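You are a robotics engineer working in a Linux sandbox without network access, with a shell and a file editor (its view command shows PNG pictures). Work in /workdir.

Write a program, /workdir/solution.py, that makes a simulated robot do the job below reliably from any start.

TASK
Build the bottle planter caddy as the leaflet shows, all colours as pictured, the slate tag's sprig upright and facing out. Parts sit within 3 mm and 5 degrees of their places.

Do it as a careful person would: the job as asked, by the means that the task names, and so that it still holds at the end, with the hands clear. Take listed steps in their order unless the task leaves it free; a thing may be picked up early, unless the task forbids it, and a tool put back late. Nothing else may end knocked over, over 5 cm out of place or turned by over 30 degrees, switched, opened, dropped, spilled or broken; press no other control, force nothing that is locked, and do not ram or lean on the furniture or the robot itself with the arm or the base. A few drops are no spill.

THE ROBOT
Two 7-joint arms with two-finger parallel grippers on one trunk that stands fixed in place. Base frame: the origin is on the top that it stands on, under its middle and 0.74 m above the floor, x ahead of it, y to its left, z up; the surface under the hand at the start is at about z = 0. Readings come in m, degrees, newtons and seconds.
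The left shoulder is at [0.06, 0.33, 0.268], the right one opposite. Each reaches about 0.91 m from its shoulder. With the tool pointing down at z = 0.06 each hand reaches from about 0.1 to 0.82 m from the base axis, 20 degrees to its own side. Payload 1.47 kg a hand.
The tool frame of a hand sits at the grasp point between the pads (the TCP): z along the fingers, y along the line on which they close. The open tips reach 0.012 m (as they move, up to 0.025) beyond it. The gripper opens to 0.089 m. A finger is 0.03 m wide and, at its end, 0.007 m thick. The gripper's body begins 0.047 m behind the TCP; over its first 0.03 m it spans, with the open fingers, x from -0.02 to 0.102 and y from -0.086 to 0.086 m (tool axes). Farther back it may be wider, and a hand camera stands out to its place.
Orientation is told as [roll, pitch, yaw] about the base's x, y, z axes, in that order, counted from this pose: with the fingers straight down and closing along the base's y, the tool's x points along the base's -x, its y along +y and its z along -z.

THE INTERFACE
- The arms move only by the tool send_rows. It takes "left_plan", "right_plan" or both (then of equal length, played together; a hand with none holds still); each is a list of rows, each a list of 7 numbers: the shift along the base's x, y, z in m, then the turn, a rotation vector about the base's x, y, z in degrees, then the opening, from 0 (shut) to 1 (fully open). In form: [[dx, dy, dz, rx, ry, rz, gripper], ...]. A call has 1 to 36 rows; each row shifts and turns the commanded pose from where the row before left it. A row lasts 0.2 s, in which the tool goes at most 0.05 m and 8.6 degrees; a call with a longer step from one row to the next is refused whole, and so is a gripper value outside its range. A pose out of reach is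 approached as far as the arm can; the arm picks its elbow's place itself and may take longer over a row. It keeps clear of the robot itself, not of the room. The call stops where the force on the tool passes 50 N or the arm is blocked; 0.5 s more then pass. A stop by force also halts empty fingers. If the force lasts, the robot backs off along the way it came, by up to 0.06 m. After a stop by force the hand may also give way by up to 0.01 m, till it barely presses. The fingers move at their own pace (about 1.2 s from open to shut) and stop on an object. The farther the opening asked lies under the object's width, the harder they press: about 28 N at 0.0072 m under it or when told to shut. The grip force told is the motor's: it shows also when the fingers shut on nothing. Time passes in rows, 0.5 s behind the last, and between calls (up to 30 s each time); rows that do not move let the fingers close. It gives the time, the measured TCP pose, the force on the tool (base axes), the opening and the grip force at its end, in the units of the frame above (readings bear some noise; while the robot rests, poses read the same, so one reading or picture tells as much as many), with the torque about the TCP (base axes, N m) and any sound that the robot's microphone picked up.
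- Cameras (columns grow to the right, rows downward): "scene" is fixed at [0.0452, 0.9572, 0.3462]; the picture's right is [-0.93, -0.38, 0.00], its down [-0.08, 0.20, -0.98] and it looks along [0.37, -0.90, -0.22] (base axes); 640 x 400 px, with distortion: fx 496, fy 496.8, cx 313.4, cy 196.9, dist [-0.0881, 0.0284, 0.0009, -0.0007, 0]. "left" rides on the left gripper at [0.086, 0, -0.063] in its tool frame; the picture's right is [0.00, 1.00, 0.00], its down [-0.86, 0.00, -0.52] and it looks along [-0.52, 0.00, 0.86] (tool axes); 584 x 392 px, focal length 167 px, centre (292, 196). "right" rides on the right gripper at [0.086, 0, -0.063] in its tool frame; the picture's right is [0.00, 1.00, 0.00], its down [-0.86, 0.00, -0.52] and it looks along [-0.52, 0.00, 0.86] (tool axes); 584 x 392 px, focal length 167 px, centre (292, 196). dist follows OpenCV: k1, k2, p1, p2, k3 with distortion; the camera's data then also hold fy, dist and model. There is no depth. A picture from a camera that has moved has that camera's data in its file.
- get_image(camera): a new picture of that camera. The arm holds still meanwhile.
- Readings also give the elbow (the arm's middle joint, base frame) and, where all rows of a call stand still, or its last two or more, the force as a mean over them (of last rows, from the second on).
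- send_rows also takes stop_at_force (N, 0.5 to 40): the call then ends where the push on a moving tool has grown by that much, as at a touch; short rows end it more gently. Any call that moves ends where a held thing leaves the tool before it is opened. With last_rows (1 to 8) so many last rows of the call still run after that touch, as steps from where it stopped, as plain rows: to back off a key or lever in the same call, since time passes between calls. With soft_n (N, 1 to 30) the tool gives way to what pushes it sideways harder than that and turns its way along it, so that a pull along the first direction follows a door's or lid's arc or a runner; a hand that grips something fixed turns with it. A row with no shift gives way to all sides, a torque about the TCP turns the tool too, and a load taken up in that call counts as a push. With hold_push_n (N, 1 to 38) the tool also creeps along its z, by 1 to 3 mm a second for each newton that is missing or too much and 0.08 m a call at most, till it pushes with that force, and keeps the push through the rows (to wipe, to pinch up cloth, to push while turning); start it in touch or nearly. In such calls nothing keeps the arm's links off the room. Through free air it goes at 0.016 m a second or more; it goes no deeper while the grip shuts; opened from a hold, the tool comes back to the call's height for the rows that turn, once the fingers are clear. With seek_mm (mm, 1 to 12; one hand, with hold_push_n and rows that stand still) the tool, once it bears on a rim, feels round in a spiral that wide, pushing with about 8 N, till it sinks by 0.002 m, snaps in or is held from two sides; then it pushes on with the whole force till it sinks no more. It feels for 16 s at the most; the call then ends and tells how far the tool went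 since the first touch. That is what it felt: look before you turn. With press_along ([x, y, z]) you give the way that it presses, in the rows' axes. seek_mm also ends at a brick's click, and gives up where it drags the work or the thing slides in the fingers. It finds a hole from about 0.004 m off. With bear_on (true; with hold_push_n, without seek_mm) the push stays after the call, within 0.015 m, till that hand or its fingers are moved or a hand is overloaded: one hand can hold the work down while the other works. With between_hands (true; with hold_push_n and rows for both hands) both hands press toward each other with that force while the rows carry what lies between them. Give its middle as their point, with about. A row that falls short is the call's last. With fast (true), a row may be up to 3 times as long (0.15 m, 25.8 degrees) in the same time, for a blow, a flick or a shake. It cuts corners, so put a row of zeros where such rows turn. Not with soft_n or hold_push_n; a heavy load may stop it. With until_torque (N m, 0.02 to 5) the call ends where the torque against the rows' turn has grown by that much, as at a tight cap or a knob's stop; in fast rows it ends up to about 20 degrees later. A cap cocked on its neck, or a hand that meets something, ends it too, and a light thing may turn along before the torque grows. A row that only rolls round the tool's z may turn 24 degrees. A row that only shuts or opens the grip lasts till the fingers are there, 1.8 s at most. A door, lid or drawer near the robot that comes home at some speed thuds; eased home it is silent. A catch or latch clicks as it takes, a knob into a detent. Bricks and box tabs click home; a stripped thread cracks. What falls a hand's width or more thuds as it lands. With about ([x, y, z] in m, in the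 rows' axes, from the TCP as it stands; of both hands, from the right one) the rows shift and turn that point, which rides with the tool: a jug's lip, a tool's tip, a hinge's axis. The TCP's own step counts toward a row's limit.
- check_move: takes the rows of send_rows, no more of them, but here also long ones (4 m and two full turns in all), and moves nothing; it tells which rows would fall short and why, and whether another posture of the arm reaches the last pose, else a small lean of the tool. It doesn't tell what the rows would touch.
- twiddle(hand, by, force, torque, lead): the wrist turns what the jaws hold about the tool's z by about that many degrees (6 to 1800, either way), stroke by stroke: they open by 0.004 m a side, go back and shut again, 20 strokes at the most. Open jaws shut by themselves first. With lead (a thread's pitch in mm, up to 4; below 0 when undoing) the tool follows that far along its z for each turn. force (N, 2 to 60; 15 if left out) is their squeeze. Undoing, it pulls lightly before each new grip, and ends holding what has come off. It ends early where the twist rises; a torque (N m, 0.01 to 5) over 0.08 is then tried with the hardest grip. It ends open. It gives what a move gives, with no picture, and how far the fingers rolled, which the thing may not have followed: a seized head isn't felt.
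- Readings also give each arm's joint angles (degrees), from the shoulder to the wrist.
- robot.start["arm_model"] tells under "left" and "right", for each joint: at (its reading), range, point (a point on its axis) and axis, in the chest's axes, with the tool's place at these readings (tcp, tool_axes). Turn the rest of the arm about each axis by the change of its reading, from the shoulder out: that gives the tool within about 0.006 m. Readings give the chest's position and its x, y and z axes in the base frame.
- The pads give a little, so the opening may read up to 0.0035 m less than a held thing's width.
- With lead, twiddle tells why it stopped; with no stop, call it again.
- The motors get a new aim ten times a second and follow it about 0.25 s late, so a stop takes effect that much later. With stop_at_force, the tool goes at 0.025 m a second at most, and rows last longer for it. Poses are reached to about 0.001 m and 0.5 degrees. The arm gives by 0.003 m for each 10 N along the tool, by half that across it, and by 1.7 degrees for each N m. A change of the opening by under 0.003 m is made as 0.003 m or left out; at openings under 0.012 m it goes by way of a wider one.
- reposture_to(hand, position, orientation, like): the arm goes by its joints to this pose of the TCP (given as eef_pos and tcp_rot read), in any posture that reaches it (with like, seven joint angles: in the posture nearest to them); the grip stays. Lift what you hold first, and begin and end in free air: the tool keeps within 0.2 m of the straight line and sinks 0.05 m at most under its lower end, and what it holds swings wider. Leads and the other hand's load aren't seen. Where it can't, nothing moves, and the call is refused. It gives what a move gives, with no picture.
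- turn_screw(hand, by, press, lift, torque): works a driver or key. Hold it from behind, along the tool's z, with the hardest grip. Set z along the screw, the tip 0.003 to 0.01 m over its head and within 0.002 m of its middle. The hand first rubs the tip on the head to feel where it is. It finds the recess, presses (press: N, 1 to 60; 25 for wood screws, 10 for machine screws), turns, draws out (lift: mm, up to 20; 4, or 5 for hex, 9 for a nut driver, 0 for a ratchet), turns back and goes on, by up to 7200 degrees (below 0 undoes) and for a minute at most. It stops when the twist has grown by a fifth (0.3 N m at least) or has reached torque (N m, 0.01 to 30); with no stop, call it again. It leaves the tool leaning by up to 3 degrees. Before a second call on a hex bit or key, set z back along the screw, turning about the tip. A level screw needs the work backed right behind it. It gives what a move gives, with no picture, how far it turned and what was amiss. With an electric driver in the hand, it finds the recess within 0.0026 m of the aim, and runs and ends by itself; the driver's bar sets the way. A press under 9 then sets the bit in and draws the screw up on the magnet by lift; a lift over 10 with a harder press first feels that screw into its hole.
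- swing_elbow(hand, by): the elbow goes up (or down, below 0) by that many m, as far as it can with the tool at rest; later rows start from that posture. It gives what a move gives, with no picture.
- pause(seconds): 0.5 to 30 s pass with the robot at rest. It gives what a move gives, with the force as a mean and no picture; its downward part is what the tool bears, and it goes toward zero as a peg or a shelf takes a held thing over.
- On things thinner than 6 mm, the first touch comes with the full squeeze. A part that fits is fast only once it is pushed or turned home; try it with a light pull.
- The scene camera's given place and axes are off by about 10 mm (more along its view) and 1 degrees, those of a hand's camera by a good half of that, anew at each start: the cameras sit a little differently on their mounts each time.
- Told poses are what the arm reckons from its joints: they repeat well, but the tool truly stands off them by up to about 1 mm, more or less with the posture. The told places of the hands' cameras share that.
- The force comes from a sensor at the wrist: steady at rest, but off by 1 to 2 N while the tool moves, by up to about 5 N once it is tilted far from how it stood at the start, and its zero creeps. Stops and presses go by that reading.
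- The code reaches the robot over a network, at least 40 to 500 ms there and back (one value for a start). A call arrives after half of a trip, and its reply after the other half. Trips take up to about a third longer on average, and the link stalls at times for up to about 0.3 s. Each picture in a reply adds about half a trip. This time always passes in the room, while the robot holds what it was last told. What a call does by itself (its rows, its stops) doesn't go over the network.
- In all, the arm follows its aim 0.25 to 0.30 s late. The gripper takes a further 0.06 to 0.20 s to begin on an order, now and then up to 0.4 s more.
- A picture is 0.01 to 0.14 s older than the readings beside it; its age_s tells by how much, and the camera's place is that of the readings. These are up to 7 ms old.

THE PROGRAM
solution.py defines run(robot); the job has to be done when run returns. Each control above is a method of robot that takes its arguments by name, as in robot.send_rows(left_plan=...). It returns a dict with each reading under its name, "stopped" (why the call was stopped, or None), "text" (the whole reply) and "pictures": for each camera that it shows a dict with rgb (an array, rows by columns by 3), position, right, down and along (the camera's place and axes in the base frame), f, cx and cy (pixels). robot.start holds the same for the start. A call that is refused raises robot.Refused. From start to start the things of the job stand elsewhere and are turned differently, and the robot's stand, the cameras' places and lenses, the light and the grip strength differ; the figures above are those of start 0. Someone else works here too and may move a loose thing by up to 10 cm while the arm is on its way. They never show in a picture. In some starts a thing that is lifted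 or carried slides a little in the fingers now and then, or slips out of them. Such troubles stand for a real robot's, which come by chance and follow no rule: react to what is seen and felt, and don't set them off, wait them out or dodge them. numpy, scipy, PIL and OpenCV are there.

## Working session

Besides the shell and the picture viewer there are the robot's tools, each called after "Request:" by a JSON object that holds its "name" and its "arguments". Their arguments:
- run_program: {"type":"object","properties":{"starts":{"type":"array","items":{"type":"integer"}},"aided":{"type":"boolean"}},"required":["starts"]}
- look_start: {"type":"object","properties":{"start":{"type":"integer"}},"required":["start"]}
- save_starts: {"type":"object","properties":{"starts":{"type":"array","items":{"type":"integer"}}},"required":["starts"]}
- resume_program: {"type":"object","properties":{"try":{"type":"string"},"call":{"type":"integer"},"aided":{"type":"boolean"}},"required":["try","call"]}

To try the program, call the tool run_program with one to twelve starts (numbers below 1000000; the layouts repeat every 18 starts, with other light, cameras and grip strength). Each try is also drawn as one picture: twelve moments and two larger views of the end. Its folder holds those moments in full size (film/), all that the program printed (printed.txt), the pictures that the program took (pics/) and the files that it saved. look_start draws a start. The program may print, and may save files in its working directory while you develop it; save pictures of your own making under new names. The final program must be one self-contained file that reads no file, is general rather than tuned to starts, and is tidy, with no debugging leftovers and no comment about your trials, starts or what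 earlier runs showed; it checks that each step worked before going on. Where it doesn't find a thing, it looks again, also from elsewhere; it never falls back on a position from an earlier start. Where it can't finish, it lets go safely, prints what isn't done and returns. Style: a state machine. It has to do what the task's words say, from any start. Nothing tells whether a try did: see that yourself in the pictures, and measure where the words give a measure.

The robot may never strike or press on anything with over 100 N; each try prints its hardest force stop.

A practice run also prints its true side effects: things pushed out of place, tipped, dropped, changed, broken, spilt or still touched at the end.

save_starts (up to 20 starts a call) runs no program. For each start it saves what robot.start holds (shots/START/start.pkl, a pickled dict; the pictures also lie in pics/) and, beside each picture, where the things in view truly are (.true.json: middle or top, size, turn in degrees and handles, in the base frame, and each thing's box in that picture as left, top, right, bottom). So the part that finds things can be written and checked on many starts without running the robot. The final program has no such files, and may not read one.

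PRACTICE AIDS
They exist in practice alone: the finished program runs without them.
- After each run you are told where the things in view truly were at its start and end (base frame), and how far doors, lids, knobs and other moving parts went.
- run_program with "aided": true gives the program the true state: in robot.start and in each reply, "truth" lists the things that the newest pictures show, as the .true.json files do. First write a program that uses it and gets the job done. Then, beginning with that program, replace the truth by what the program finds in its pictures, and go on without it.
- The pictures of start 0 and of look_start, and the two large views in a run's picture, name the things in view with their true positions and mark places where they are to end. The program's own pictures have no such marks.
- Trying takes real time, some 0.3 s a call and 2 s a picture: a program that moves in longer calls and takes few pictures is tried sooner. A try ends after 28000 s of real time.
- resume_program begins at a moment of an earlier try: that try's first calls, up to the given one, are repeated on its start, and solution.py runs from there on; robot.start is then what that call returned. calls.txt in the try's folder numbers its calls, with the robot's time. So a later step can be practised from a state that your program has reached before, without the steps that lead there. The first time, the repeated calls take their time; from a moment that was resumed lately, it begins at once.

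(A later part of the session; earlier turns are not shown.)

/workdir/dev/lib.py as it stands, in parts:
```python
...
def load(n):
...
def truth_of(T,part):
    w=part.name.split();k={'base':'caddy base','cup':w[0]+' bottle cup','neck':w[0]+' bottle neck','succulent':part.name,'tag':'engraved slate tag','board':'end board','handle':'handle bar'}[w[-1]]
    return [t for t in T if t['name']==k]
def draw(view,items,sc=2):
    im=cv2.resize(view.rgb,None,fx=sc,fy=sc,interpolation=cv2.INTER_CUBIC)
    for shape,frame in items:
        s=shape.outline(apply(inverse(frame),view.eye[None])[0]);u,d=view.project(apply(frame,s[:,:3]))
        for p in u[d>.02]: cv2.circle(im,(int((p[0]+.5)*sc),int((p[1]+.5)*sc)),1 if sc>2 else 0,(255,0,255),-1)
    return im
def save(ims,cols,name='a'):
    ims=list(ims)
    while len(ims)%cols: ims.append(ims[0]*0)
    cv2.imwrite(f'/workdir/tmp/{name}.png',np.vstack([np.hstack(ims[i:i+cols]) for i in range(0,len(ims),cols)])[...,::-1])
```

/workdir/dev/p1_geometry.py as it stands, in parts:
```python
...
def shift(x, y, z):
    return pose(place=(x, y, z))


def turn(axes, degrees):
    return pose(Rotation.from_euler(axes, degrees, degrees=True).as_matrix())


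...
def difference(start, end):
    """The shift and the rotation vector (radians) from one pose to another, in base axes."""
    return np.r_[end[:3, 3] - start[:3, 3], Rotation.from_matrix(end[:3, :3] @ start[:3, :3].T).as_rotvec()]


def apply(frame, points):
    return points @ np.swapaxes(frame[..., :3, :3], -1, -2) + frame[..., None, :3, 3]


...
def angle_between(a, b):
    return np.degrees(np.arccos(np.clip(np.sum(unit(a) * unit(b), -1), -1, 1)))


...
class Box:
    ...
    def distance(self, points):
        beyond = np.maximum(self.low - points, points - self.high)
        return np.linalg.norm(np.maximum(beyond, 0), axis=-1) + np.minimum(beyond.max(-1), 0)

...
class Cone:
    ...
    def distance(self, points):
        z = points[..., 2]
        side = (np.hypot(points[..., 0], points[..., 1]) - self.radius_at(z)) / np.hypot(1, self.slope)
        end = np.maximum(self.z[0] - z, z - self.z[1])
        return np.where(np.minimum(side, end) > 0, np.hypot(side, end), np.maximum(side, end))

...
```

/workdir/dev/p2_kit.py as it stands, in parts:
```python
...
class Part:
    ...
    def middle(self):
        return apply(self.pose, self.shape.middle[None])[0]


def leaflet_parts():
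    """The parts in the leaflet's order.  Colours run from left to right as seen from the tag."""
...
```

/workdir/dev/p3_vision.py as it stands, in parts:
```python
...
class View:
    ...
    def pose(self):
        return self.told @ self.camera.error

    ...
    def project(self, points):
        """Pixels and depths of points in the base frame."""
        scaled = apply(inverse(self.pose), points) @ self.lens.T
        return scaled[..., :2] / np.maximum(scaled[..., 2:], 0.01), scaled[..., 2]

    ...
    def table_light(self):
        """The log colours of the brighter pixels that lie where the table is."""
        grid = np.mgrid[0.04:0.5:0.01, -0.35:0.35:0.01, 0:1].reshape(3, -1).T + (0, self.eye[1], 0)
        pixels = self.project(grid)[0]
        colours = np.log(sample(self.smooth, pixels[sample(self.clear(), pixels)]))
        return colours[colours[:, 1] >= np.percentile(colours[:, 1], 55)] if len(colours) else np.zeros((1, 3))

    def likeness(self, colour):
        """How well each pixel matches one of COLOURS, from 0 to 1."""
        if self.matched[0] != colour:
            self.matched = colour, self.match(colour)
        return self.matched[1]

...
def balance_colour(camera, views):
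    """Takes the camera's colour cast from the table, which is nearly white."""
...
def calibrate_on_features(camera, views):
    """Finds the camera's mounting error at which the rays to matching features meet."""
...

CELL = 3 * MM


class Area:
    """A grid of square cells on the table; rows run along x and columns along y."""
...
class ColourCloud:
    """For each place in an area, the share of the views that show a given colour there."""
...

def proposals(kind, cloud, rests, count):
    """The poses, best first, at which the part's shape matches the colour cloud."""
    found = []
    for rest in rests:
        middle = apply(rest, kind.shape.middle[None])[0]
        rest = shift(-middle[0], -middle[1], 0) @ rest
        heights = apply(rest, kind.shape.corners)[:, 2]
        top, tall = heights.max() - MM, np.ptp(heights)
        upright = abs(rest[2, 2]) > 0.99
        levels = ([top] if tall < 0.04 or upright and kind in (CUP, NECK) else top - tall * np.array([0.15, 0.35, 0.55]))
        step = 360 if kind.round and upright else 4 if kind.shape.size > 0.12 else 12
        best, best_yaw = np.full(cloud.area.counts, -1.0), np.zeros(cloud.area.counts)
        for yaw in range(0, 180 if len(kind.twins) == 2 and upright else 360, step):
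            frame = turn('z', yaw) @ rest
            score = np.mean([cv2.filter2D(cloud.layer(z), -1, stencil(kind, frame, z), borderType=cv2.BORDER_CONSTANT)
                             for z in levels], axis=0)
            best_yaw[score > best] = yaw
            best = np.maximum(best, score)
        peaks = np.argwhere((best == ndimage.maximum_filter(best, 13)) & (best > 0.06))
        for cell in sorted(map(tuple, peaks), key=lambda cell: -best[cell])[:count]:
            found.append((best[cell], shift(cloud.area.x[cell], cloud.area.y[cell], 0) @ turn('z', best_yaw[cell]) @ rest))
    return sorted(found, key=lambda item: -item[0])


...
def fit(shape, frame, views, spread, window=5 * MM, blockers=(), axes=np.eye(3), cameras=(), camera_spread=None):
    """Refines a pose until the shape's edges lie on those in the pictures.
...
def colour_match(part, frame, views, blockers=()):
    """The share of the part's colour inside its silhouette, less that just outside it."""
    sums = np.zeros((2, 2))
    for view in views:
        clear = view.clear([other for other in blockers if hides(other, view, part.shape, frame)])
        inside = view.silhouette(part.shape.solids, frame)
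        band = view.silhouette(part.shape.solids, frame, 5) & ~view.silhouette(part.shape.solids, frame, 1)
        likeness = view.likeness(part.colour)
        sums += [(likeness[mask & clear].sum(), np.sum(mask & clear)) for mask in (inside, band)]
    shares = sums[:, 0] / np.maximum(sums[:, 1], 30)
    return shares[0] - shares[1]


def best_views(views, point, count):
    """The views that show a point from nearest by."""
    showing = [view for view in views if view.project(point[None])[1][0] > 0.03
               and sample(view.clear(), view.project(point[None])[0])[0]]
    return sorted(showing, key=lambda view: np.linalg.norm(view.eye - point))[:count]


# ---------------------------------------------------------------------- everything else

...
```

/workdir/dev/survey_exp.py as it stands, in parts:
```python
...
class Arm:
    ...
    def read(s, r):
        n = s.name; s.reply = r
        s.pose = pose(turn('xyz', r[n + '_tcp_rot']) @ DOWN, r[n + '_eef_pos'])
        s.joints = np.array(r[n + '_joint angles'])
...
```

View /workdir/runs/010_start16/film.png

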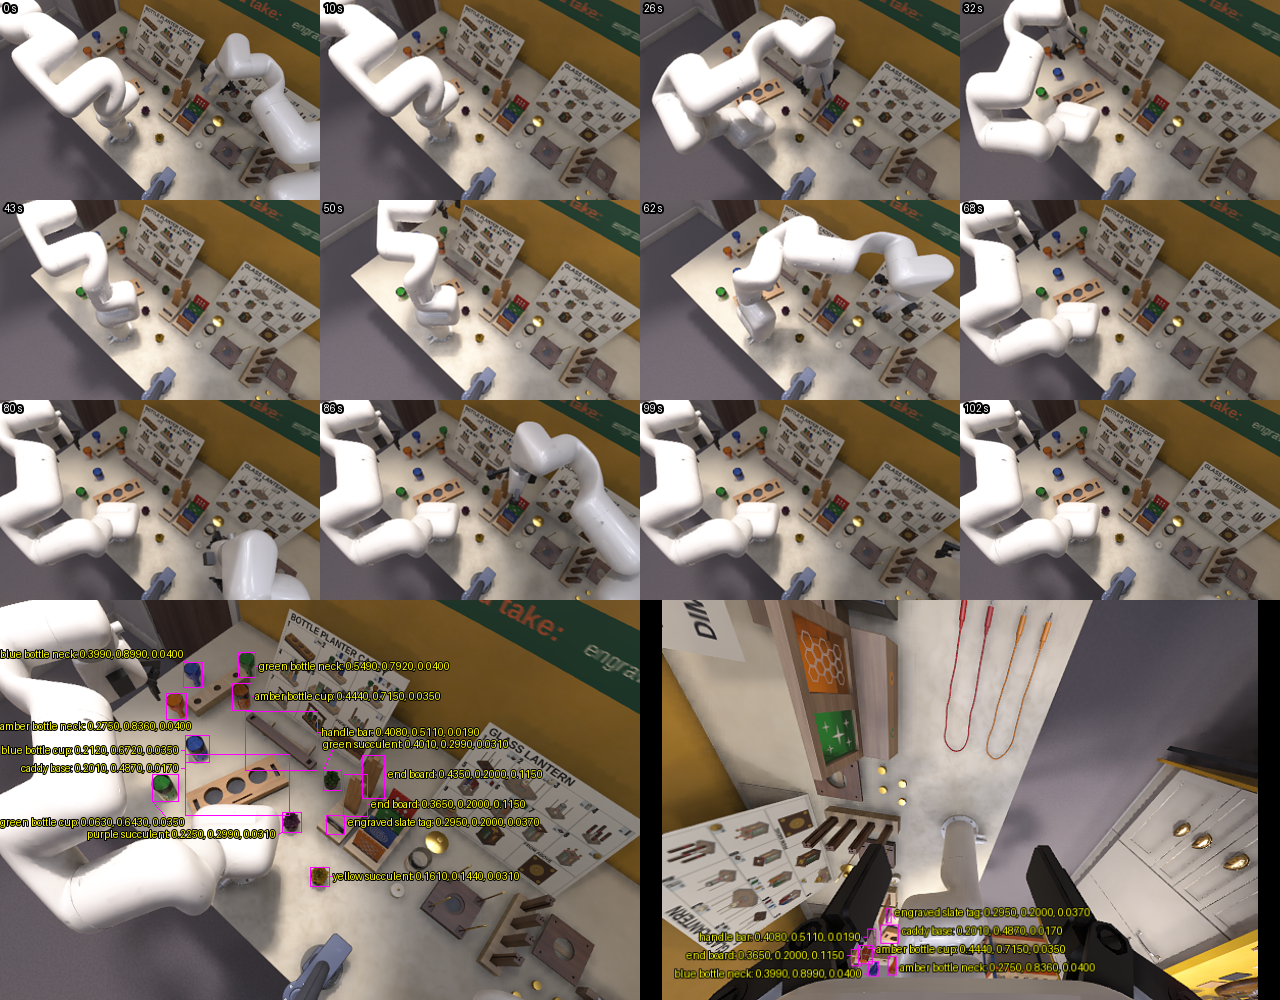

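```bash
cd /workdir/dev; python3 - <<'E'
s=open('p3_vision.py').read()
i=s.index('# ---------------------------------------------------------------------- everything else')
s=s[:i]+'''# ------------------------------------------------------------------ telling the parts apart

def measure(part, frame, views, blockers=(), reach=8):
    """Fits a loose part near a pose.  Returns the pose and how well the pictures bear it out."""
    spread = (reach, reach, 5, 12, 5, reach) if part.kind is HANDLE else (reach, reach, 1, 0.5, 0.5, reach)
    axes = turn('z', np.degrees(np.arctan2(frame[1, 0], frame[0, 0])))[:3, :3]
    frame, support = fit(part.shape, frame, views, spread, blockers=blockers, axes=axes)
    return frame, support * colour_match(part, frame, views, blockers)


def overlap(part, frame, other):
    return other.shape.distance(apply(inverse(other.pose) @ frame, part.shape.skin)).min() < -4 * MM


def locate(missing, views, area, known):
    """Gives each missing part the best place in the area that no other part has taken."""
    candidates = []
    for colour in dict.fromkeys(part.colour for part in missing):
        cloud = ColourCloud(views, colour, area, known)
        for part in {part.kind: part for part in missing if part.colour == colour}.values():
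            for frame in proposals(part.kind, cloud)[:10]:
                near = best_views(views, apply(frame, part.shape.middle[None])[0], 6)
                frame, merit = measure(part, frame, near, known)
                candidates.append((merit, part, frame))
    known = list(known)
    for merit, example, frame in sorted(candidates, key=lambda candidate: -candidate[0]):
        alike = [part for part in missing if (part.kind, part.colour) == (example.kind, example.colour) and part.pose is None]
        if alike and merit > LEAST_MERIT and not any(overlap(example, frame, other) for other in known):
            alike[0].pose, alike[0].merit = frame, merit
            known.append(alike[0])
    return candidates


# ---------------------------------------------------------------------- everything else
'''+s[i:].split('\n',1)[1]
s=s.replace('''def proposals(kind, cloud, rests, count):
    """The poses, best first, at which the part's shape matches the colour cloud."""
    found = []
    for rest in rests:''','''def proposals(kind, cloud):
    """The poses, best first, at which the part's shape matches the colour cloud."""
    found = []
    for rest in kind.rests:''').replace("key=lambda cell: -best[cell])[:count]","key=lambda cell: -best[cell])[:4]").replace("    return sorted(found, key=lambda item: -item[0])","    return [frame for _, frame in sorted(found, key=lambda item: -item[0])]")
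s=s.replace("CELL = 3 * MM\n","CELL = 3 * MM\nLEAST_MERIT = 0.05\n")
open('p3_vision.py','w').write(s)
E
cat > mkcal.py <<'E'
from lib import *
cal={}
for n in range(18):
    st,cams,V,T=load(n)
    for h,c in cams.items():
        vs=[v for v in V if v.camera is c];balance_colour(c,vs);calibrate_on_features(c,vs)
    p=leaflet_parts()[0];area=Area((-.03,-.5),(.72,1.0))
    f=proposals(BASE,ColourCloud(V,p.colour,area))[0];vs=best_views(V,f[:3,3],16)
    r=[fit(p.shape,ff,vs,(10,10,1,.2,.2,5),6*MM) for ff in(f,f@shift(0,.016,0)@turn('z',180))]
    f=max(r,key=lambda x:x[1])[0];e0=[c.error.copy() for c in cams.values()]
    g,su=fit(p.shape,f,vs,(10,10,.3,.1,.1,5),3*MM,cameras=list(cams.values()),camera_spread=(2,2,2,.4,.4,.4))
    tr=truth_of(T,p)[0]
    print(n,'base',[round(x[1],2) for x in r],round(su,2),(g[:2,3]-tr['centre'][:2])*1e3,round(np.degrees(np.arctan2(g[1,0],g[0,0]))-tr['yaw'],1),[np.round(difference(a,c.error)*([1e3]*3+[57.3]*3),1) for a,c in zip(e0,cams.values())],sum(v.camera is cams['right'] for v in vs),flush=True)
    for h,c in cams.items(): cal[n,h]=(c.error,c.cast)
    cal[n,'base']=g
pickle.dump(cal,open('../tmp/cal.pkl','wb'))
E
time python3 mkcal.py
```

```text
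0 base [np.float32(0.83), np.float32(0.59)] 0.89 [0.54 0.21] 0.1 [array([ 0.3,  1.7, -0.8,  0.1, -0. , -0. ]), array([-1.5, -1.7,  1.6, -0. ,  0.2, -0.1])] 8
1 base [np.float32(0.76), np.float32(0.57)] 0.83 [-0.14  0.83] -0.0 [array([ 1.2,  0.9, -0.3,  0.1, -0.1, -0. ]), array([-2.8,  2.7,  0.2,  0.3,  0.2, -0.1])] 9
2 base [np.float32(0.88), np.float32(0.67)] 0.9 [-0.91 -0.23] 0.4 [array([-2. ,  2.1,  0.3,  0.3,  0.3, -0. ]), array([-0.8,  0. , -1. , -0. ,  0.2,  0. ])] 9
3 base [np.float32(0.87), np.float32(0.67)] 0.88 [ 0.15 -0.05] -0.1 [array([-0.7,  0.9, -0.4,  0.1,  0.1, -0.1]), array([-1.8, -0.1, -0.9,  0. ,  0.2, -0.1])] 9
4 base [np.float32(0.9), np.float32(0.65)] 0.91 [-0.52  0.46] -0.4 [array([-0.7, -0.9, -0.7, -0.1,  0.1,  0. ]), array([ 0.3, -0.5,  0.2,  0.1, -0. ,  0.1])] 1
5 base [np.float32(0.88), np.float32(0.63)] 0.89 [-0.22 -0.9 ] -0.5 [array([-2.2, -0.1, -0.6, -0.1,  0.2,  0.1]), array([ 1.4,  0.8, -0.2,  0.1, -0.2,  0.2])] 6
6 base [np.float32(0.92), np.float32(0.68)] 0.93 [-0.42  0.28] 0.3 [array([-0.3, -0. , -0.2, -0. ,  0. , -0. ]), array([ 0.2, -0.5, -0.1, -0.2, -0.1,  0.2])] 1
7 base [np.float32(0.84), np.float32(0.62)] 0.89 [ 0.12 -0.01] 0.0 [array([-1.2, -0. , -0.4, -0. ,  0.1,  0. ]), array([ 4. , -3.3,  2.8, -0.3, -0.4, -0.4])] 5
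8 base [np.float32(0.89), np.float32(0.64)] 0.9 [-0.22  0.97] 0.1 [array([ 0.9, -0.7,  0.2, -0.1, -0.1,  0. ]), array([-1. ,  2. , -0.1,  0.2,  0.1,  0.2])] 9
9 base [np.float32(0.63), np.float32(0.47)] 0.72 [-0.15 -0.01] -0.0 [array([ 4.4, -0.6,  1.1, -0. , -0.5, -0.2]), array([ 1. , -0.7,  0.2, -0.1, -0.1, -0. ])] 4
10 base [np.float32(0.76), np.float32(0.55)] 0.9 [-0.16  0.13] 0.4 [array([-1.2, -1.8,  1.9, -0.1,  0.2,  0. ]), array([-0.2, -0.1, -2.6, -0. ,  0.1, -0. ])] 7
11 base [np.float32(0.91), np.float32(0.67)] 0.91 [-1.01 -0.46] -0.0 [array([-2. ,  1.2, -0.3,  0.1,  0.2,  0. ]), array([-1.1, -0.7,  0.2, -0. ,  0.1, -0.1])] 7
12 base [np.float32(0.9), np.float32(0.67)] 0.9 [-0.45  0.16] 0.4 [array([-1.1,  0.1, -0.2, -0. ,  0.1,  0.1]), array([ 0.5, -0.8, -0.4, -0.1, -0. , -0. ])] 10
13 base [np.float32(0.83), np.float32(0.62)] 0.91 [-1.23 -0.74] 0.2 [array([-1. , -0.1, -0.2, -0. ,  0.1, -0. ]), array([-1.3, -1.9,  1.6, -0.1,  0.2, -0.2])] 4
14 base [np.float32(0.79), np.float32(0.56)] 0.91 [-0.44 -0.03] -0.1 [array([ 0.8, -0.3, -2.2, -0.2, -0.1,  0. ]), array([-0.1, -1.3,  1.7, -0.1, -0. ,  0.1])] 9
15 base [np.float32(0.8), np.float32(0.59)] 0.88 [ 0.31 -0.49] 0.1 [array([-5.8, -3.3, -2.2, -0.5,  0.7,  0.2]), array([ 0.7, -0.3,  0.4,  0.1, -0.1, -0. ])] 7
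16 base [np.float32(0.86), np.float32(0.63)] 0.9 [-1.02  0.62] 0.4 [array([ 1.2, -0.6,  1.2, -0. , -0.1, -0.1]), array([-0.7, -0.5, -0.1,  0.1, -0. ,  0. ])] 1
17 base [np.float32(0.89), np.float32(0.65)] 0.91 [ 0.05 -0.62] 0.0 [array([ 0.1, -0.7, -0.3, -0.1, -0. , -0.1]), array([ 0.7, -0.8,  0.8,  0. , -0.1, -0.2])] 5
real	1m1.181s
user	1m17.616s
sys	0m1.761s
```

```bash
cd /workdir/dev; cat > t4.py <<'E'
from lib import *
cv2.setNumThreads(1)
cal=pickle.load(open('/workdir/tmp/cal.pkl','rb'))
for n in map(int,sys.argv[1:]):
    st,cams,V,T=load(n)
    for h,c in cams.items(): c.error,c.cast=cal[n,h]
    area=Area((-.03,-.5),(.72,1.0));parts=leaflet_parts();parts[0].pose=cal[n,'base'];t0=time.time()
    C=locate(parts[1:],V,area,parts[:1]);out=[]
    for p in parts[1:]:
        tr=truth_of(T,p)
        if p.pose is None: out.append(p.name+' MISSING');continue
        e=min(np.linalg.norm(p.middle()-t['centre']) for t in tr)*1e3 if tr else -1
        wrong=max([m for m,q,f in C if (q.kind,q.colour)==(p.kind,p.colour) and min(np.linalg.norm(apply(f,p.shape.middle[None])[0]-t['centre']) for t in tr)>.008]+[0]) if tr else 0
        tilt=angle_between(p.pose[:3,2],UP)
        out.append('%s %.2f/%.2f%s%s'%(''.join(w[:2] for w in p.name.split()),p.merit,wrong,' E%.0f'%e if e>2.5 else '',' t%.0f'%tilt if tilt>2 else ''))
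    print(n,'%.0fs'%(time.time()-t0),' | '.join(out),flush=True)
    pickle.dump([p.pose for p in parts],open(f'/workdir/tmp/poses{n}.pkl','wb'))
E
export OMP_NUM_THREADS=1; (python3 t4.py 0 1 2 3 4 5 6 7 8 > ../tmp/o1 2>&1 & python3 t4.py 9 10 11 12 13 14 15 16 17 > ../tmp/o2 2>&1; wait); cat ../tmp/o1 ../tmp/o2
```

```text
0 21s grcu 0.25/0.19 | amcu 0.22/0.22 E285 | blcu 0.30/0.24 | grne 0.48/0.24 | amne 0.54/0.25 | blne 0.50/0.31 | grsu 0.37/0.14 | pusu 0.34/0.11 | yesu 0.39/0.13 | slta 0.38/0.11 | leenbo 0.44/0.08 | rienbo 0.41/0.08 | ha 0.59/0.00
1 21s grcu 0.28/0.18 | amcu 0.22/0.18 | blcu 0.30/0.23 | grne 0.42/0.27 | amne 0.52/0.28 | blne 0.53/0.28 | grsu 0.33/0.14 E3 | pusu 0.38/0.10 | yesu 0.35/0.10 | slta 0.20/0.11 | leenbo 0.34/0.06 E3 | rienbo 0.33/0.06 E4 | ha 0.47/0.27 E4
2 21s grcu 0.29/0.19 | amcu 0.23/0.19 | blcu 0.26/0.23 | grne 0.39/0.27 | amne 0.38/0.22 | blne 0.48/0.30 | grsu 0.43/0.14 | pusu 0.40/0.16 | yesu 0.39/0.16 | slta 0.42/0.17 | leenbo 0.47/0.10 | rienbo 0.44/0.10 | ha 0.68/0.00 t3
3 21s grcu 0.34/0.28 | amcu 0.23/0.23 E379 | blcu 0.28/0.26 | grne 0.52/0.29 | amne 0.48/0.28 | blne 0.57/0.29 | grsu 0.35/0.13 | pusu 0.36/0.15 | yesu 0.29/0.11 | slta 0.30/0.14 | leenbo 0.43/0.09 | rienbo 0.36/0.09 | ha 0.43/0.01 t4
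4 22s grcu 0.27/0.18 | amcu 0.27/0.24 | blcu 0.32/0.19 | grne 0.44/0.25 | amne 0.49/0.24 | blne 0.47/0.27 | grsu 0.37/0.15 | pusu 0.41/0.15 | yesu 0.36/0.15 | slta 0.43/0.14 | leenbo 0.50/0.05 | rienbo 0.48/0.05 | ha 0.71/0.08
5 22s grcu 0.24/0.18 | amcu 0.17/0.17 E262 | blcu 0.29/0.21 | grne 0.36/0.21 | amne 0.38/0.17 | blne 0.51/0.20 | grsu 0.40/0.12 | pusu 0.38/0.14 | yesu 0.32/0.14 | slta 0.39/0.07 | leenbo 0.49/0.06 | rienbo 0.43/0.06 | ha 0.46/0.01 t5
6 22s grcu 0.26/0.20 | amcu 0.23/0.23 E329 | blcu 0.33/0.16 | grne 0.47/0.29 | amne 0.48/0.26 | blne 0.41/0.30 | grsu 0.35/0.13 | pusu 0.39/0.11 | yesu 0.38/0.16 | slta 0.44/0.13 | leenbo 0.38/0.07 | rienbo 0.36/0.07 | ha 0.64/0.02 t2
7 22s grcu 0.23/0.21 | amcu 0.25/0.25 E192 | blcu 0.32/0.24 | grne 0.43/0.24 | amne 0.36/0.24 E3 | blne 0.53/0.27 | grsu 0.33/0.12 | pusu 0.40/0.10 | yesu 0.34/0.15 | slta 0.34/0.10 | leenbo 0.40/0.09 | rienbo 0.37/0.09 | ha 0.68/0.06
8 22s grcu 0.27/0.15 | amcu 0.21/0.21 E222 | blcu 0.21/0.18 | grne 0.39/0.28 | amne 0.44/0.24 | blne 0.48/0.23 | grsu 0.37/0.14 | pusu 0.45/0.19 | yesu 0.39/0.14 | slta 0.24/0.17 | leenbo 0.55/0.07 | rienbo 0.49/0.07 | ha 0.62/0.00
9 20s grcu 0.17/0.13 | amcu 0.17/0.15 E3 | blcu 0.20/0.14 | grne 0.28/0.15 | amne 0.35/0.14 | blne 0.26/0.20 | grsu 0.23/0.12 | pusu 0.26/0.10 | yesu 0.25/0.09 | slta 0.11/0.08 | leenbo 0.09/0.09 E10 | rienbo 0.08/0.09 | ha 0.25/0.01
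10 21s grcu 0.27/0.24 | amcu 0.23/0.23 E210 | blcu 0.39/0.26 | grne 0.50/0.32 | amne 0.44/0.26 | blne 0.52/0.35 | grsu 0.39/0.14 | pusu 0.37/0.14 | yesu 0.39/0.15 | slta 0.29/0.14 | leenbo 0.49/0.06 | rienbo 0.46/0.06 | ha 0.66/0.00 t4
11 21s grcu 0.34/0.27 | amcu 0.28/0.28 E254 | blcu 0.36/0.25 | grne 0.58/0.36 | amne 0.53/0.32 | blne 0.59/0.38 | grsu 0.36/0.11 | pusu 0.41/0.14 | yesu 0.35/0.14 | slta 0.45/0.16 | leenbo 0.47/0.09 | rienbo 0.45/0.09 | ha 0.64/0.00
12 21s grcu 0.26/0.21 | amcu 0.22/0.21 | blcu 0.29/0.21 | grne 0.48/0.26 | amne 0.51/0.29 | blne 0.50/0.33 | grsu 0.23/0.10 | pusu 0.34/0.10 | yesu 0.36/0.12 | slta 0.22/0.13 | leenbo 0.46/0.08 | rienbo 0.41/0.08 | ha 0.65/0.01 t24
13 21s grcu 0.24/0.20 | amcu 0.20/0.18 | blcu 0.24/0.19 | grne 0.44/0.26 | amne 0.45/0.23 | blne 0.47/0.27 | grsu 0.35/0.12 | pusu 0.40/0.13 | yesu 0.37/0.14 | slta 0.33/0.12 | leenbo 0.39/0.11 | rienbo 0.36/0.11 | ha 0.59/0.06 t6
14 22s grcu 0.28/0.23 | amcu 0.23/0.08 | blcu 0.28/0.10 | grne 0.41/0.30 | amne 0.30/0.15 t74 | blne 0.43/0.23 | grsu 0.35/0.14 | pusu 0.35/0.12 | yesu 0.35/0.12 | slta 0.24/0.11 | leenbo 0.38/0.06 | rienbo 0.37/0.06 | ha 0.42/0.01
15 22s grcu 0.29/0.24 | amcu 0.22/0.22 E175 | blcu 0.33/0.20 | grne 0.48/0.29 | amne 0.52/0.28 | blne 0.60/0.34 | grsu 0.38/0.12 | pusu 0.35/0.12 | yesu 0.37/0.14 | slta 0.27/0.12 | leenbo 0.47/0.09 | rienbo 0.43/0.09 | ha 0.61/0.00 t2
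16 22s grcu 0.27/0.14 | amcu 0.23/0.23 E209 | blcu 0.32/0.16 | grne 0.35/0.22 E3 | amne 0.46/0.22 | blne 0.43/0.30 E3 | grsu 0.39/0.14 | pusu 0.23/0.07 | yesu 0.33/0.12 | slta 0.44/0.19 | leenbo 0.52/0.07 | rienbo 0.49/0.07 | ha 0.51/0.06
17 22s grcu 0.29/0.21 | amcu 0.24/0.22 | blcu 0.35/0.26 | grne 0.49/0.28 | amne 0.51/0.31 | blne 0.56/0.35 | grsu 0.35/0.13 | pusu 0.21/0.07 | yesu 0.38/0.15 | slta 0.25/0.11 | leenbo 0.49/0.09 | rienbo 0.48/0.09 | ha 0.62/0.05
```

```bash
cd /workdir/dev; cat > t5.py <<'E'
from lib import *
cal=pickle.load(open('/workdir/tmp/cal.pkl','rb'));ims=[]
for a in sys.argv[1:]:
    n,k=map(int,a.split(':'))
    st,cams,V,T=load(n)
    for h,c in cams.items(): c.error,c.cast=cal[n,h]
    parts=leaflet_parts();P=pickle.load(open(f'/workdir/tmp/poses{n}.pkl','rb'));p=parts[k];p.pose=P[k];print(p.name,p.middle(),p.pose[2,2])
    for v in best_views(V,p.middle(),6)[:4]:
        u=v.project(p.middle()[None])[0][0]
        for im in(draw(v,[(p.shape,p.pose)],2),cv2.resize(np.uint8(np.dstack([v.likeness(p.colour)]*3)*255),None,fx=2,fy=2)):
            ims.append(cv2.getRectSubPix(im,(200,200),tuple(map(float,u*2))))
save(ims,8)
E
python3 t5.py 0:2 3:2 8:2 9:11 9:10 1:2
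```

```text
amber cup [0.21 0.33 0.04] 0.9999990481497573
amber cup [0.15 0.2  0.04] 0.9999842424598716
amber cup [0.18 0.15 0.04] 0.9999952923503416
left end board [ 0.36 -0.21  0.11] 0.9999908427868124
slate tag [ 0.29 -0.2   0.04] 0.9999976735862409
amber cup [0.19 0.11 0.04] 0.9999863469874352
```

View /workdir/tmp/a.png

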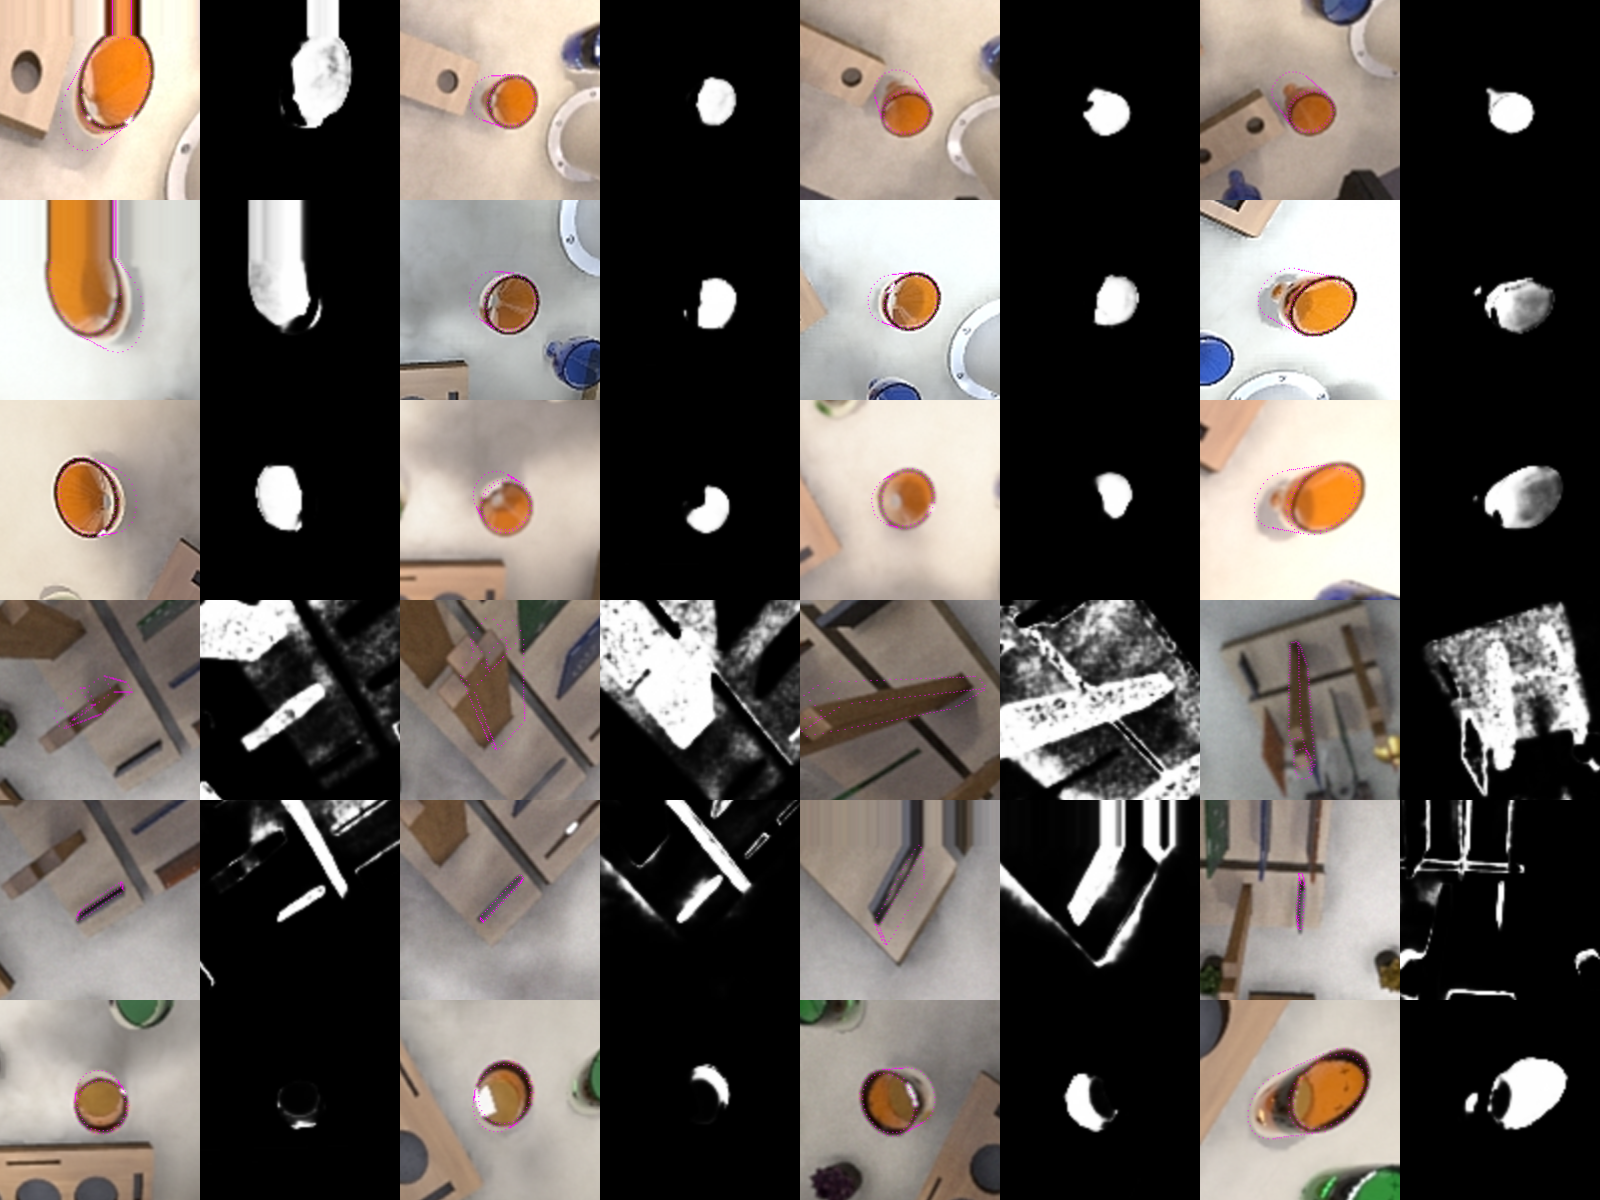

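```bash
cd /workdir/dev; python3 - <<'E'
s=open('p3_vision.py').read()
s=s.replace('''    return other.shape.distance(apply(inverse(other.pose) @ frame, part.shape.skin)).min() < -4 * MM
''','''    core = part.shape.middle + 0.6 * (part.shape.skin - part.shape.middle)
    return other.shape.distance(apply(inverse(other.pose) @ frame, core)).min() < 0
''')
s=s.replace("return shares[0] - shares[1]","return shares[0] - 0.7 * shares[1]")
s=s.replace('''                frame, merit = measure(part, frame, near, known)
                candidates.append((merit, part, frame))
''','''                tries = [measure(part, frame @ turn('z', yaw), near, known) for yaw in ((0, -20, 20) if part.kind is BOARD else (0,))]
                frame, merit = max(tries, key=lambda tried: tried[1])
                if merit > LEAST_MERIT:
                    frame, merit = measure(part, frame, near, known)
                candidates.append((merit, part, frame))
''')
open('p3_vision.py','w').write(s)
E
export OMP_NUM_THREADS=1; (python3 t4.py 0 1 2 3 4 5 6 7 8 > ../tmp/o1 2>&1 & python3 t4.py 9 10 11 12 13 14 15 16 17 > ../tmp/o2 2>&1; wait); cat ../tmp/o1 ../tmp/o2
```

```text
0 28s grcu 0.25/0.20 | amcu 0.15/0.26 | blcu 0.30/0.27 | grne 0.47/0.28 | amne 0.54/0.27 | blne 0.50/0.36 | grsu 0.37/0.14 | pusu 0.34/0.11 | yesu 0.39/0.13 | slta 0.42/0.16 | leenbo 0.47/0.10 | rienbo 0.45/0.10 | ha 0.59/0.02
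1 29s grcu 0.28/0.19 | amcu 0.22/0.21 | blcu 0.30/0.24 | grne 0.41/0.30 | amne 0.52/0.34 | blne 0.53/0.30 | grsu 0.33/0.13 E3 | pusu 0.39/0.11 | yesu 0.36/0.11 | slta 0.24/0.15 E3 | leenbo 0.38/0.08 E3 | rienbo 0.37/0.08 E4 | ha 0.47/0.01 E4
2 30s grcu 0.29/0.20 | amcu 0.23/0.21 | blcu 0.26/0.23 | grne 0.39/0.27 | amne 0.39/0.26 | blne 0.48/0.31 | grsu 0.43/0.16 | pusu 0.40/0.17 | yesu 0.38/0.17 | slta 0.43/0.20 | leenbo 0.51/0.11 | rienbo 0.47/0.11 | ha 0.67/0.02 E3
3 32s grcu 0.34/0.29 | amcu 0.22/0.26 | blcu 0.28/0.28 | grne 0.52/0.31 | amne 0.49/0.32 | blne 0.57/0.31 | grsu 0.36/0.14 | pusu 0.36/0.15 | yesu 0.30/0.15 | slta 0.31/0.16 | leenbo 0.46/0.10 | rienbo 0.40/0.10 | ha 0.43/0.03 t4
4 31s grcu 0.27/0.19 | amcu 0.26/0.26 | blcu 0.32/0.20 | grne 0.44/0.27 | amne 0.50/0.32 | blne 0.47/0.30 | grsu 0.38/0.15 | pusu 0.41/0.15 | yesu 0.36/0.15 | slta 0.44/0.18 | leenbo 0.51/0.06 | rienbo 0.50/0.06 | ha 0.72/0.09
5 29s grcu 0.24/0.18 | amcu 0.14/0.18 | blcu 0.29/0.23 | grne 0.36/0.25 | amne 0.38/0.20 | blne 0.51/0.21 | grsu 0.40/0.12 | pusu 0.39/0.13 | yesu 0.31/0.14 | slta 0.41/0.11 | leenbo 0.54/0.09 | rienbo 0.47/0.09 | ha 0.46/0.02 t5
6 28s grcu 0.26/0.21 | amcu 0.20/0.25 | blcu 0.34/0.18 | grne 0.47/0.33 | amne 0.48/0.27 | blne 0.41/0.34 | grsu 0.35/0.14 | pusu 0.39/0.13 | yesu 0.37/0.16 | slta 0.47/0.21 | leenbo 0.41/0.09 | rienbo 0.40/0.09 | ha 0.64/0.03
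7 28s grcu 0.24/0.21 | amcu 0.16/0.27 | blcu 0.33/0.28 | grne 0.44/0.28 | amne 0.54/0.28 | blne 0.54/0.32 | grsu 0.34/0.13 | pusu 0.39/0.11 | yesu 0.34/0.15 | slta 0.36/0.14 | leenbo 0.42/0.10 | rienbo 0.40/0.10 | ha 0.68/0.07
8 26s grcu 0.27/0.16 | amcu 0.13/0.21 | blcu 0.21/0.19 | grne 0.39/0.30 | amne 0.45/0.26 | blne 0.48/0.25 | grsu 0.37/0.14 | pusu 0.45/0.18 | yesu 0.39/0.15 | slta 0.26/0.20 | leenbo 0.59/0.08 | rienbo 0.53/0.08 | ha 0.63/0.01
9 27s grcu 0.17/0.13 | amcu 0.17/0.16 E3 | blcu 0.20/0.14 | grne 0.29/0.18 | amne 0.34/0.15 | blne 0.27/0.21 E3 | grsu 0.24/0.12 | pusu 0.26/0.10 | yesu 0.25/0.09 | slta 0.13/0.11 | leenbo 0.13/0.12 | rienbo 0.12/0.12 E10 | ha 0.26/0.02 t2
10 28s grcu 0.28/0.24 | amcu 0.19/0.24 | blcu 0.39/0.28 | grne 0.50/0.24 | amne 0.44/0.30 | blne 0.52/0.38 | grsu 0.39/0.14 | pusu 0.37/0.15 | yesu 0.40/0.15 | slta 0.29/0.16 | leenbo 0.52/0.07 | rienbo 0.49/0.07 | ha 0.66/0.01 t4
11 29s grcu 0.34/0.31 | amcu 0.17/0.29 | blcu 0.36/0.29 | grne 0.58/0.32 | amne 0.53/0.16 | blne 0.59/0.39 | grsu 0.35/0.10 | pusu 0.41/0.13 | yesu 0.35/0.15 | slta 0.48/0.19 | leenbo 0.51/0.10 | rienbo 0.49/0.10 | ha 0.64/0.01
12 29s grcu 0.26/0.22 | amcu 0.22/0.22 | blcu 0.30/0.25 | grne 0.48/0.29 | amne 0.51/0.35 | blne 0.51/0.35 | grsu 0.23/0.10 | pusu 0.34/0.09 | yesu 0.36/0.12 | slta 0.26/0.15 | leenbo 0.48/0.11 | rienbo 0.44/0.11 | ha 0.65/0.02 t24
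13 31s grcu 0.24/0.23 | amcu 0.20/0.18 | blcu 0.24/0.21 | grne 0.43/0.21 | amne 0.45/0.30 | blne 0.47/0.25 | grsu 0.35/0.12 | pusu 0.40/0.14 | yesu 0.40/0.15 | slta 0.34/0.13 | leenbo 0.44/0.12 | rienbo 0.40/0.12 | ha 0.60/0.08 t5
14 30s grcu 0.29/0.23 | amcu 0.23/0.10 | blcu 0.28/0.12 | grne 0.41/0.32 | amne 0.31/0.16 t74 | blne 0.43/0.24 | grsu 0.36/0.14 | pusu 0.35/0.12 | yesu 0.35/0.12 | slta 0.26/0.13 | leenbo 0.45/0.12 | rienbo 0.44/0.12 | ha 0.42/0.02
15 28s grcu 0.29/0.24 | amcu 0.19/0.24 | blcu 0.33/0.26 | grne 0.48/0.31 | amne 0.52/0.34 | blne 0.60/0.36 | grsu 0.38/0.13 | pusu 0.34/0.13 | yesu 0.37/0.14 | slta 0.29/0.14 | leenbo 0.51/0.12 | rienbo 0.47/0.12 | ha 0.61/0.01 t2
16 29s grcu 0.27/0.15 | amcu 0.21/0.25 | blcu 0.32/0.17 | grne 0.35/0.27 E3 | amne 0.46/0.30 | blne 0.43/0.33 E3 | grsu 0.38/0.15 | pusu 0.23/0.07 | yesu 0.32/0.13 | slta 0.44/0.22 | leenbo 0.53/0.08 | rienbo 0.52/0.08 | ha 0.52/0.07
17 28s grcu 0.29/0.23 | amcu 0.24/0.23 | blcu 0.35/0.27 | grne 0.49/0.29 | amne 0.51/0.32 | blne 0.56/0.34 | grsu 0.36/0.13 | pusu 0.21/0.07 | yesu 0.38/0.15 | slta 0.27/0.13 | leenbo 0.52/0.11 | rienbo 0.51/0.11 | ha 0.62/0.06
```

```bash
cd /workdir/dev; cat > t6.py <<'E'
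from lib import *
cal=pickle.load(open('/workdir/tmp/cal.pkl','rb'));ims=[]
n=9
st,cams,V,T=load(n)
for h,c in cams.items(): c.error,c.cast=cal[n,h];print(h,c.cast)
parts=leaflet_parts()
for k in(11,10):
  p=parts[k]
  for t in truth_of(T,p):
    f=shift(*t['centre'][:2],.012)@turn('z',t['yaw']);vs=best_views(V,np.array(t['centre']),6)
    g,su=fit(p.shape,f,vs,(8,8,1,.5,.5,8));print(difference(f,g)*([1e3]*3+[57.3]*3),su,colour_match(p,g,vs),[v.camera is cams['left'] for v in vs],[round(float(np.median(v.table_light()[:,1])),2) for v in vs])
    for v in vs[:6]:
        u=v.project(np.array([t['centre']]))[0][0]
        ims.append(cv2.getRectSubPix(draw(v,[(p.shape,g)],2),(260,260),tuple(map(float,u*2))))
save(ims,6)
E
python3 t6.py
```

```text
left [-0.05  0.    0.04]
right [ 0.05  0.   -0.03]
[ 0.75  3.65  0.82  0.17 -0.01 -2.93] 0.28201213 0.4575548818338257 [False, False, False, True, False, False] [-1.18, -0.87, -1.43, -0.91, -0.9, -0.8]
[-0.88 -0.51 -1.07 -0.22  0.22  0.11] 0.30291328 0.4606298754332041 [False, False, False, False, False, True] [-1.18, -0.9, -0.8, -1.43, -0.87, -0.91]
[-1.09 -1.03  0.   -0.04 -0.1   1.  ] 0.39147016 0.3391749491039215 [False, False, False, False, False, True] [-1.18, -0.87, -0.68, -0.86, -1.43, -0.91]
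```

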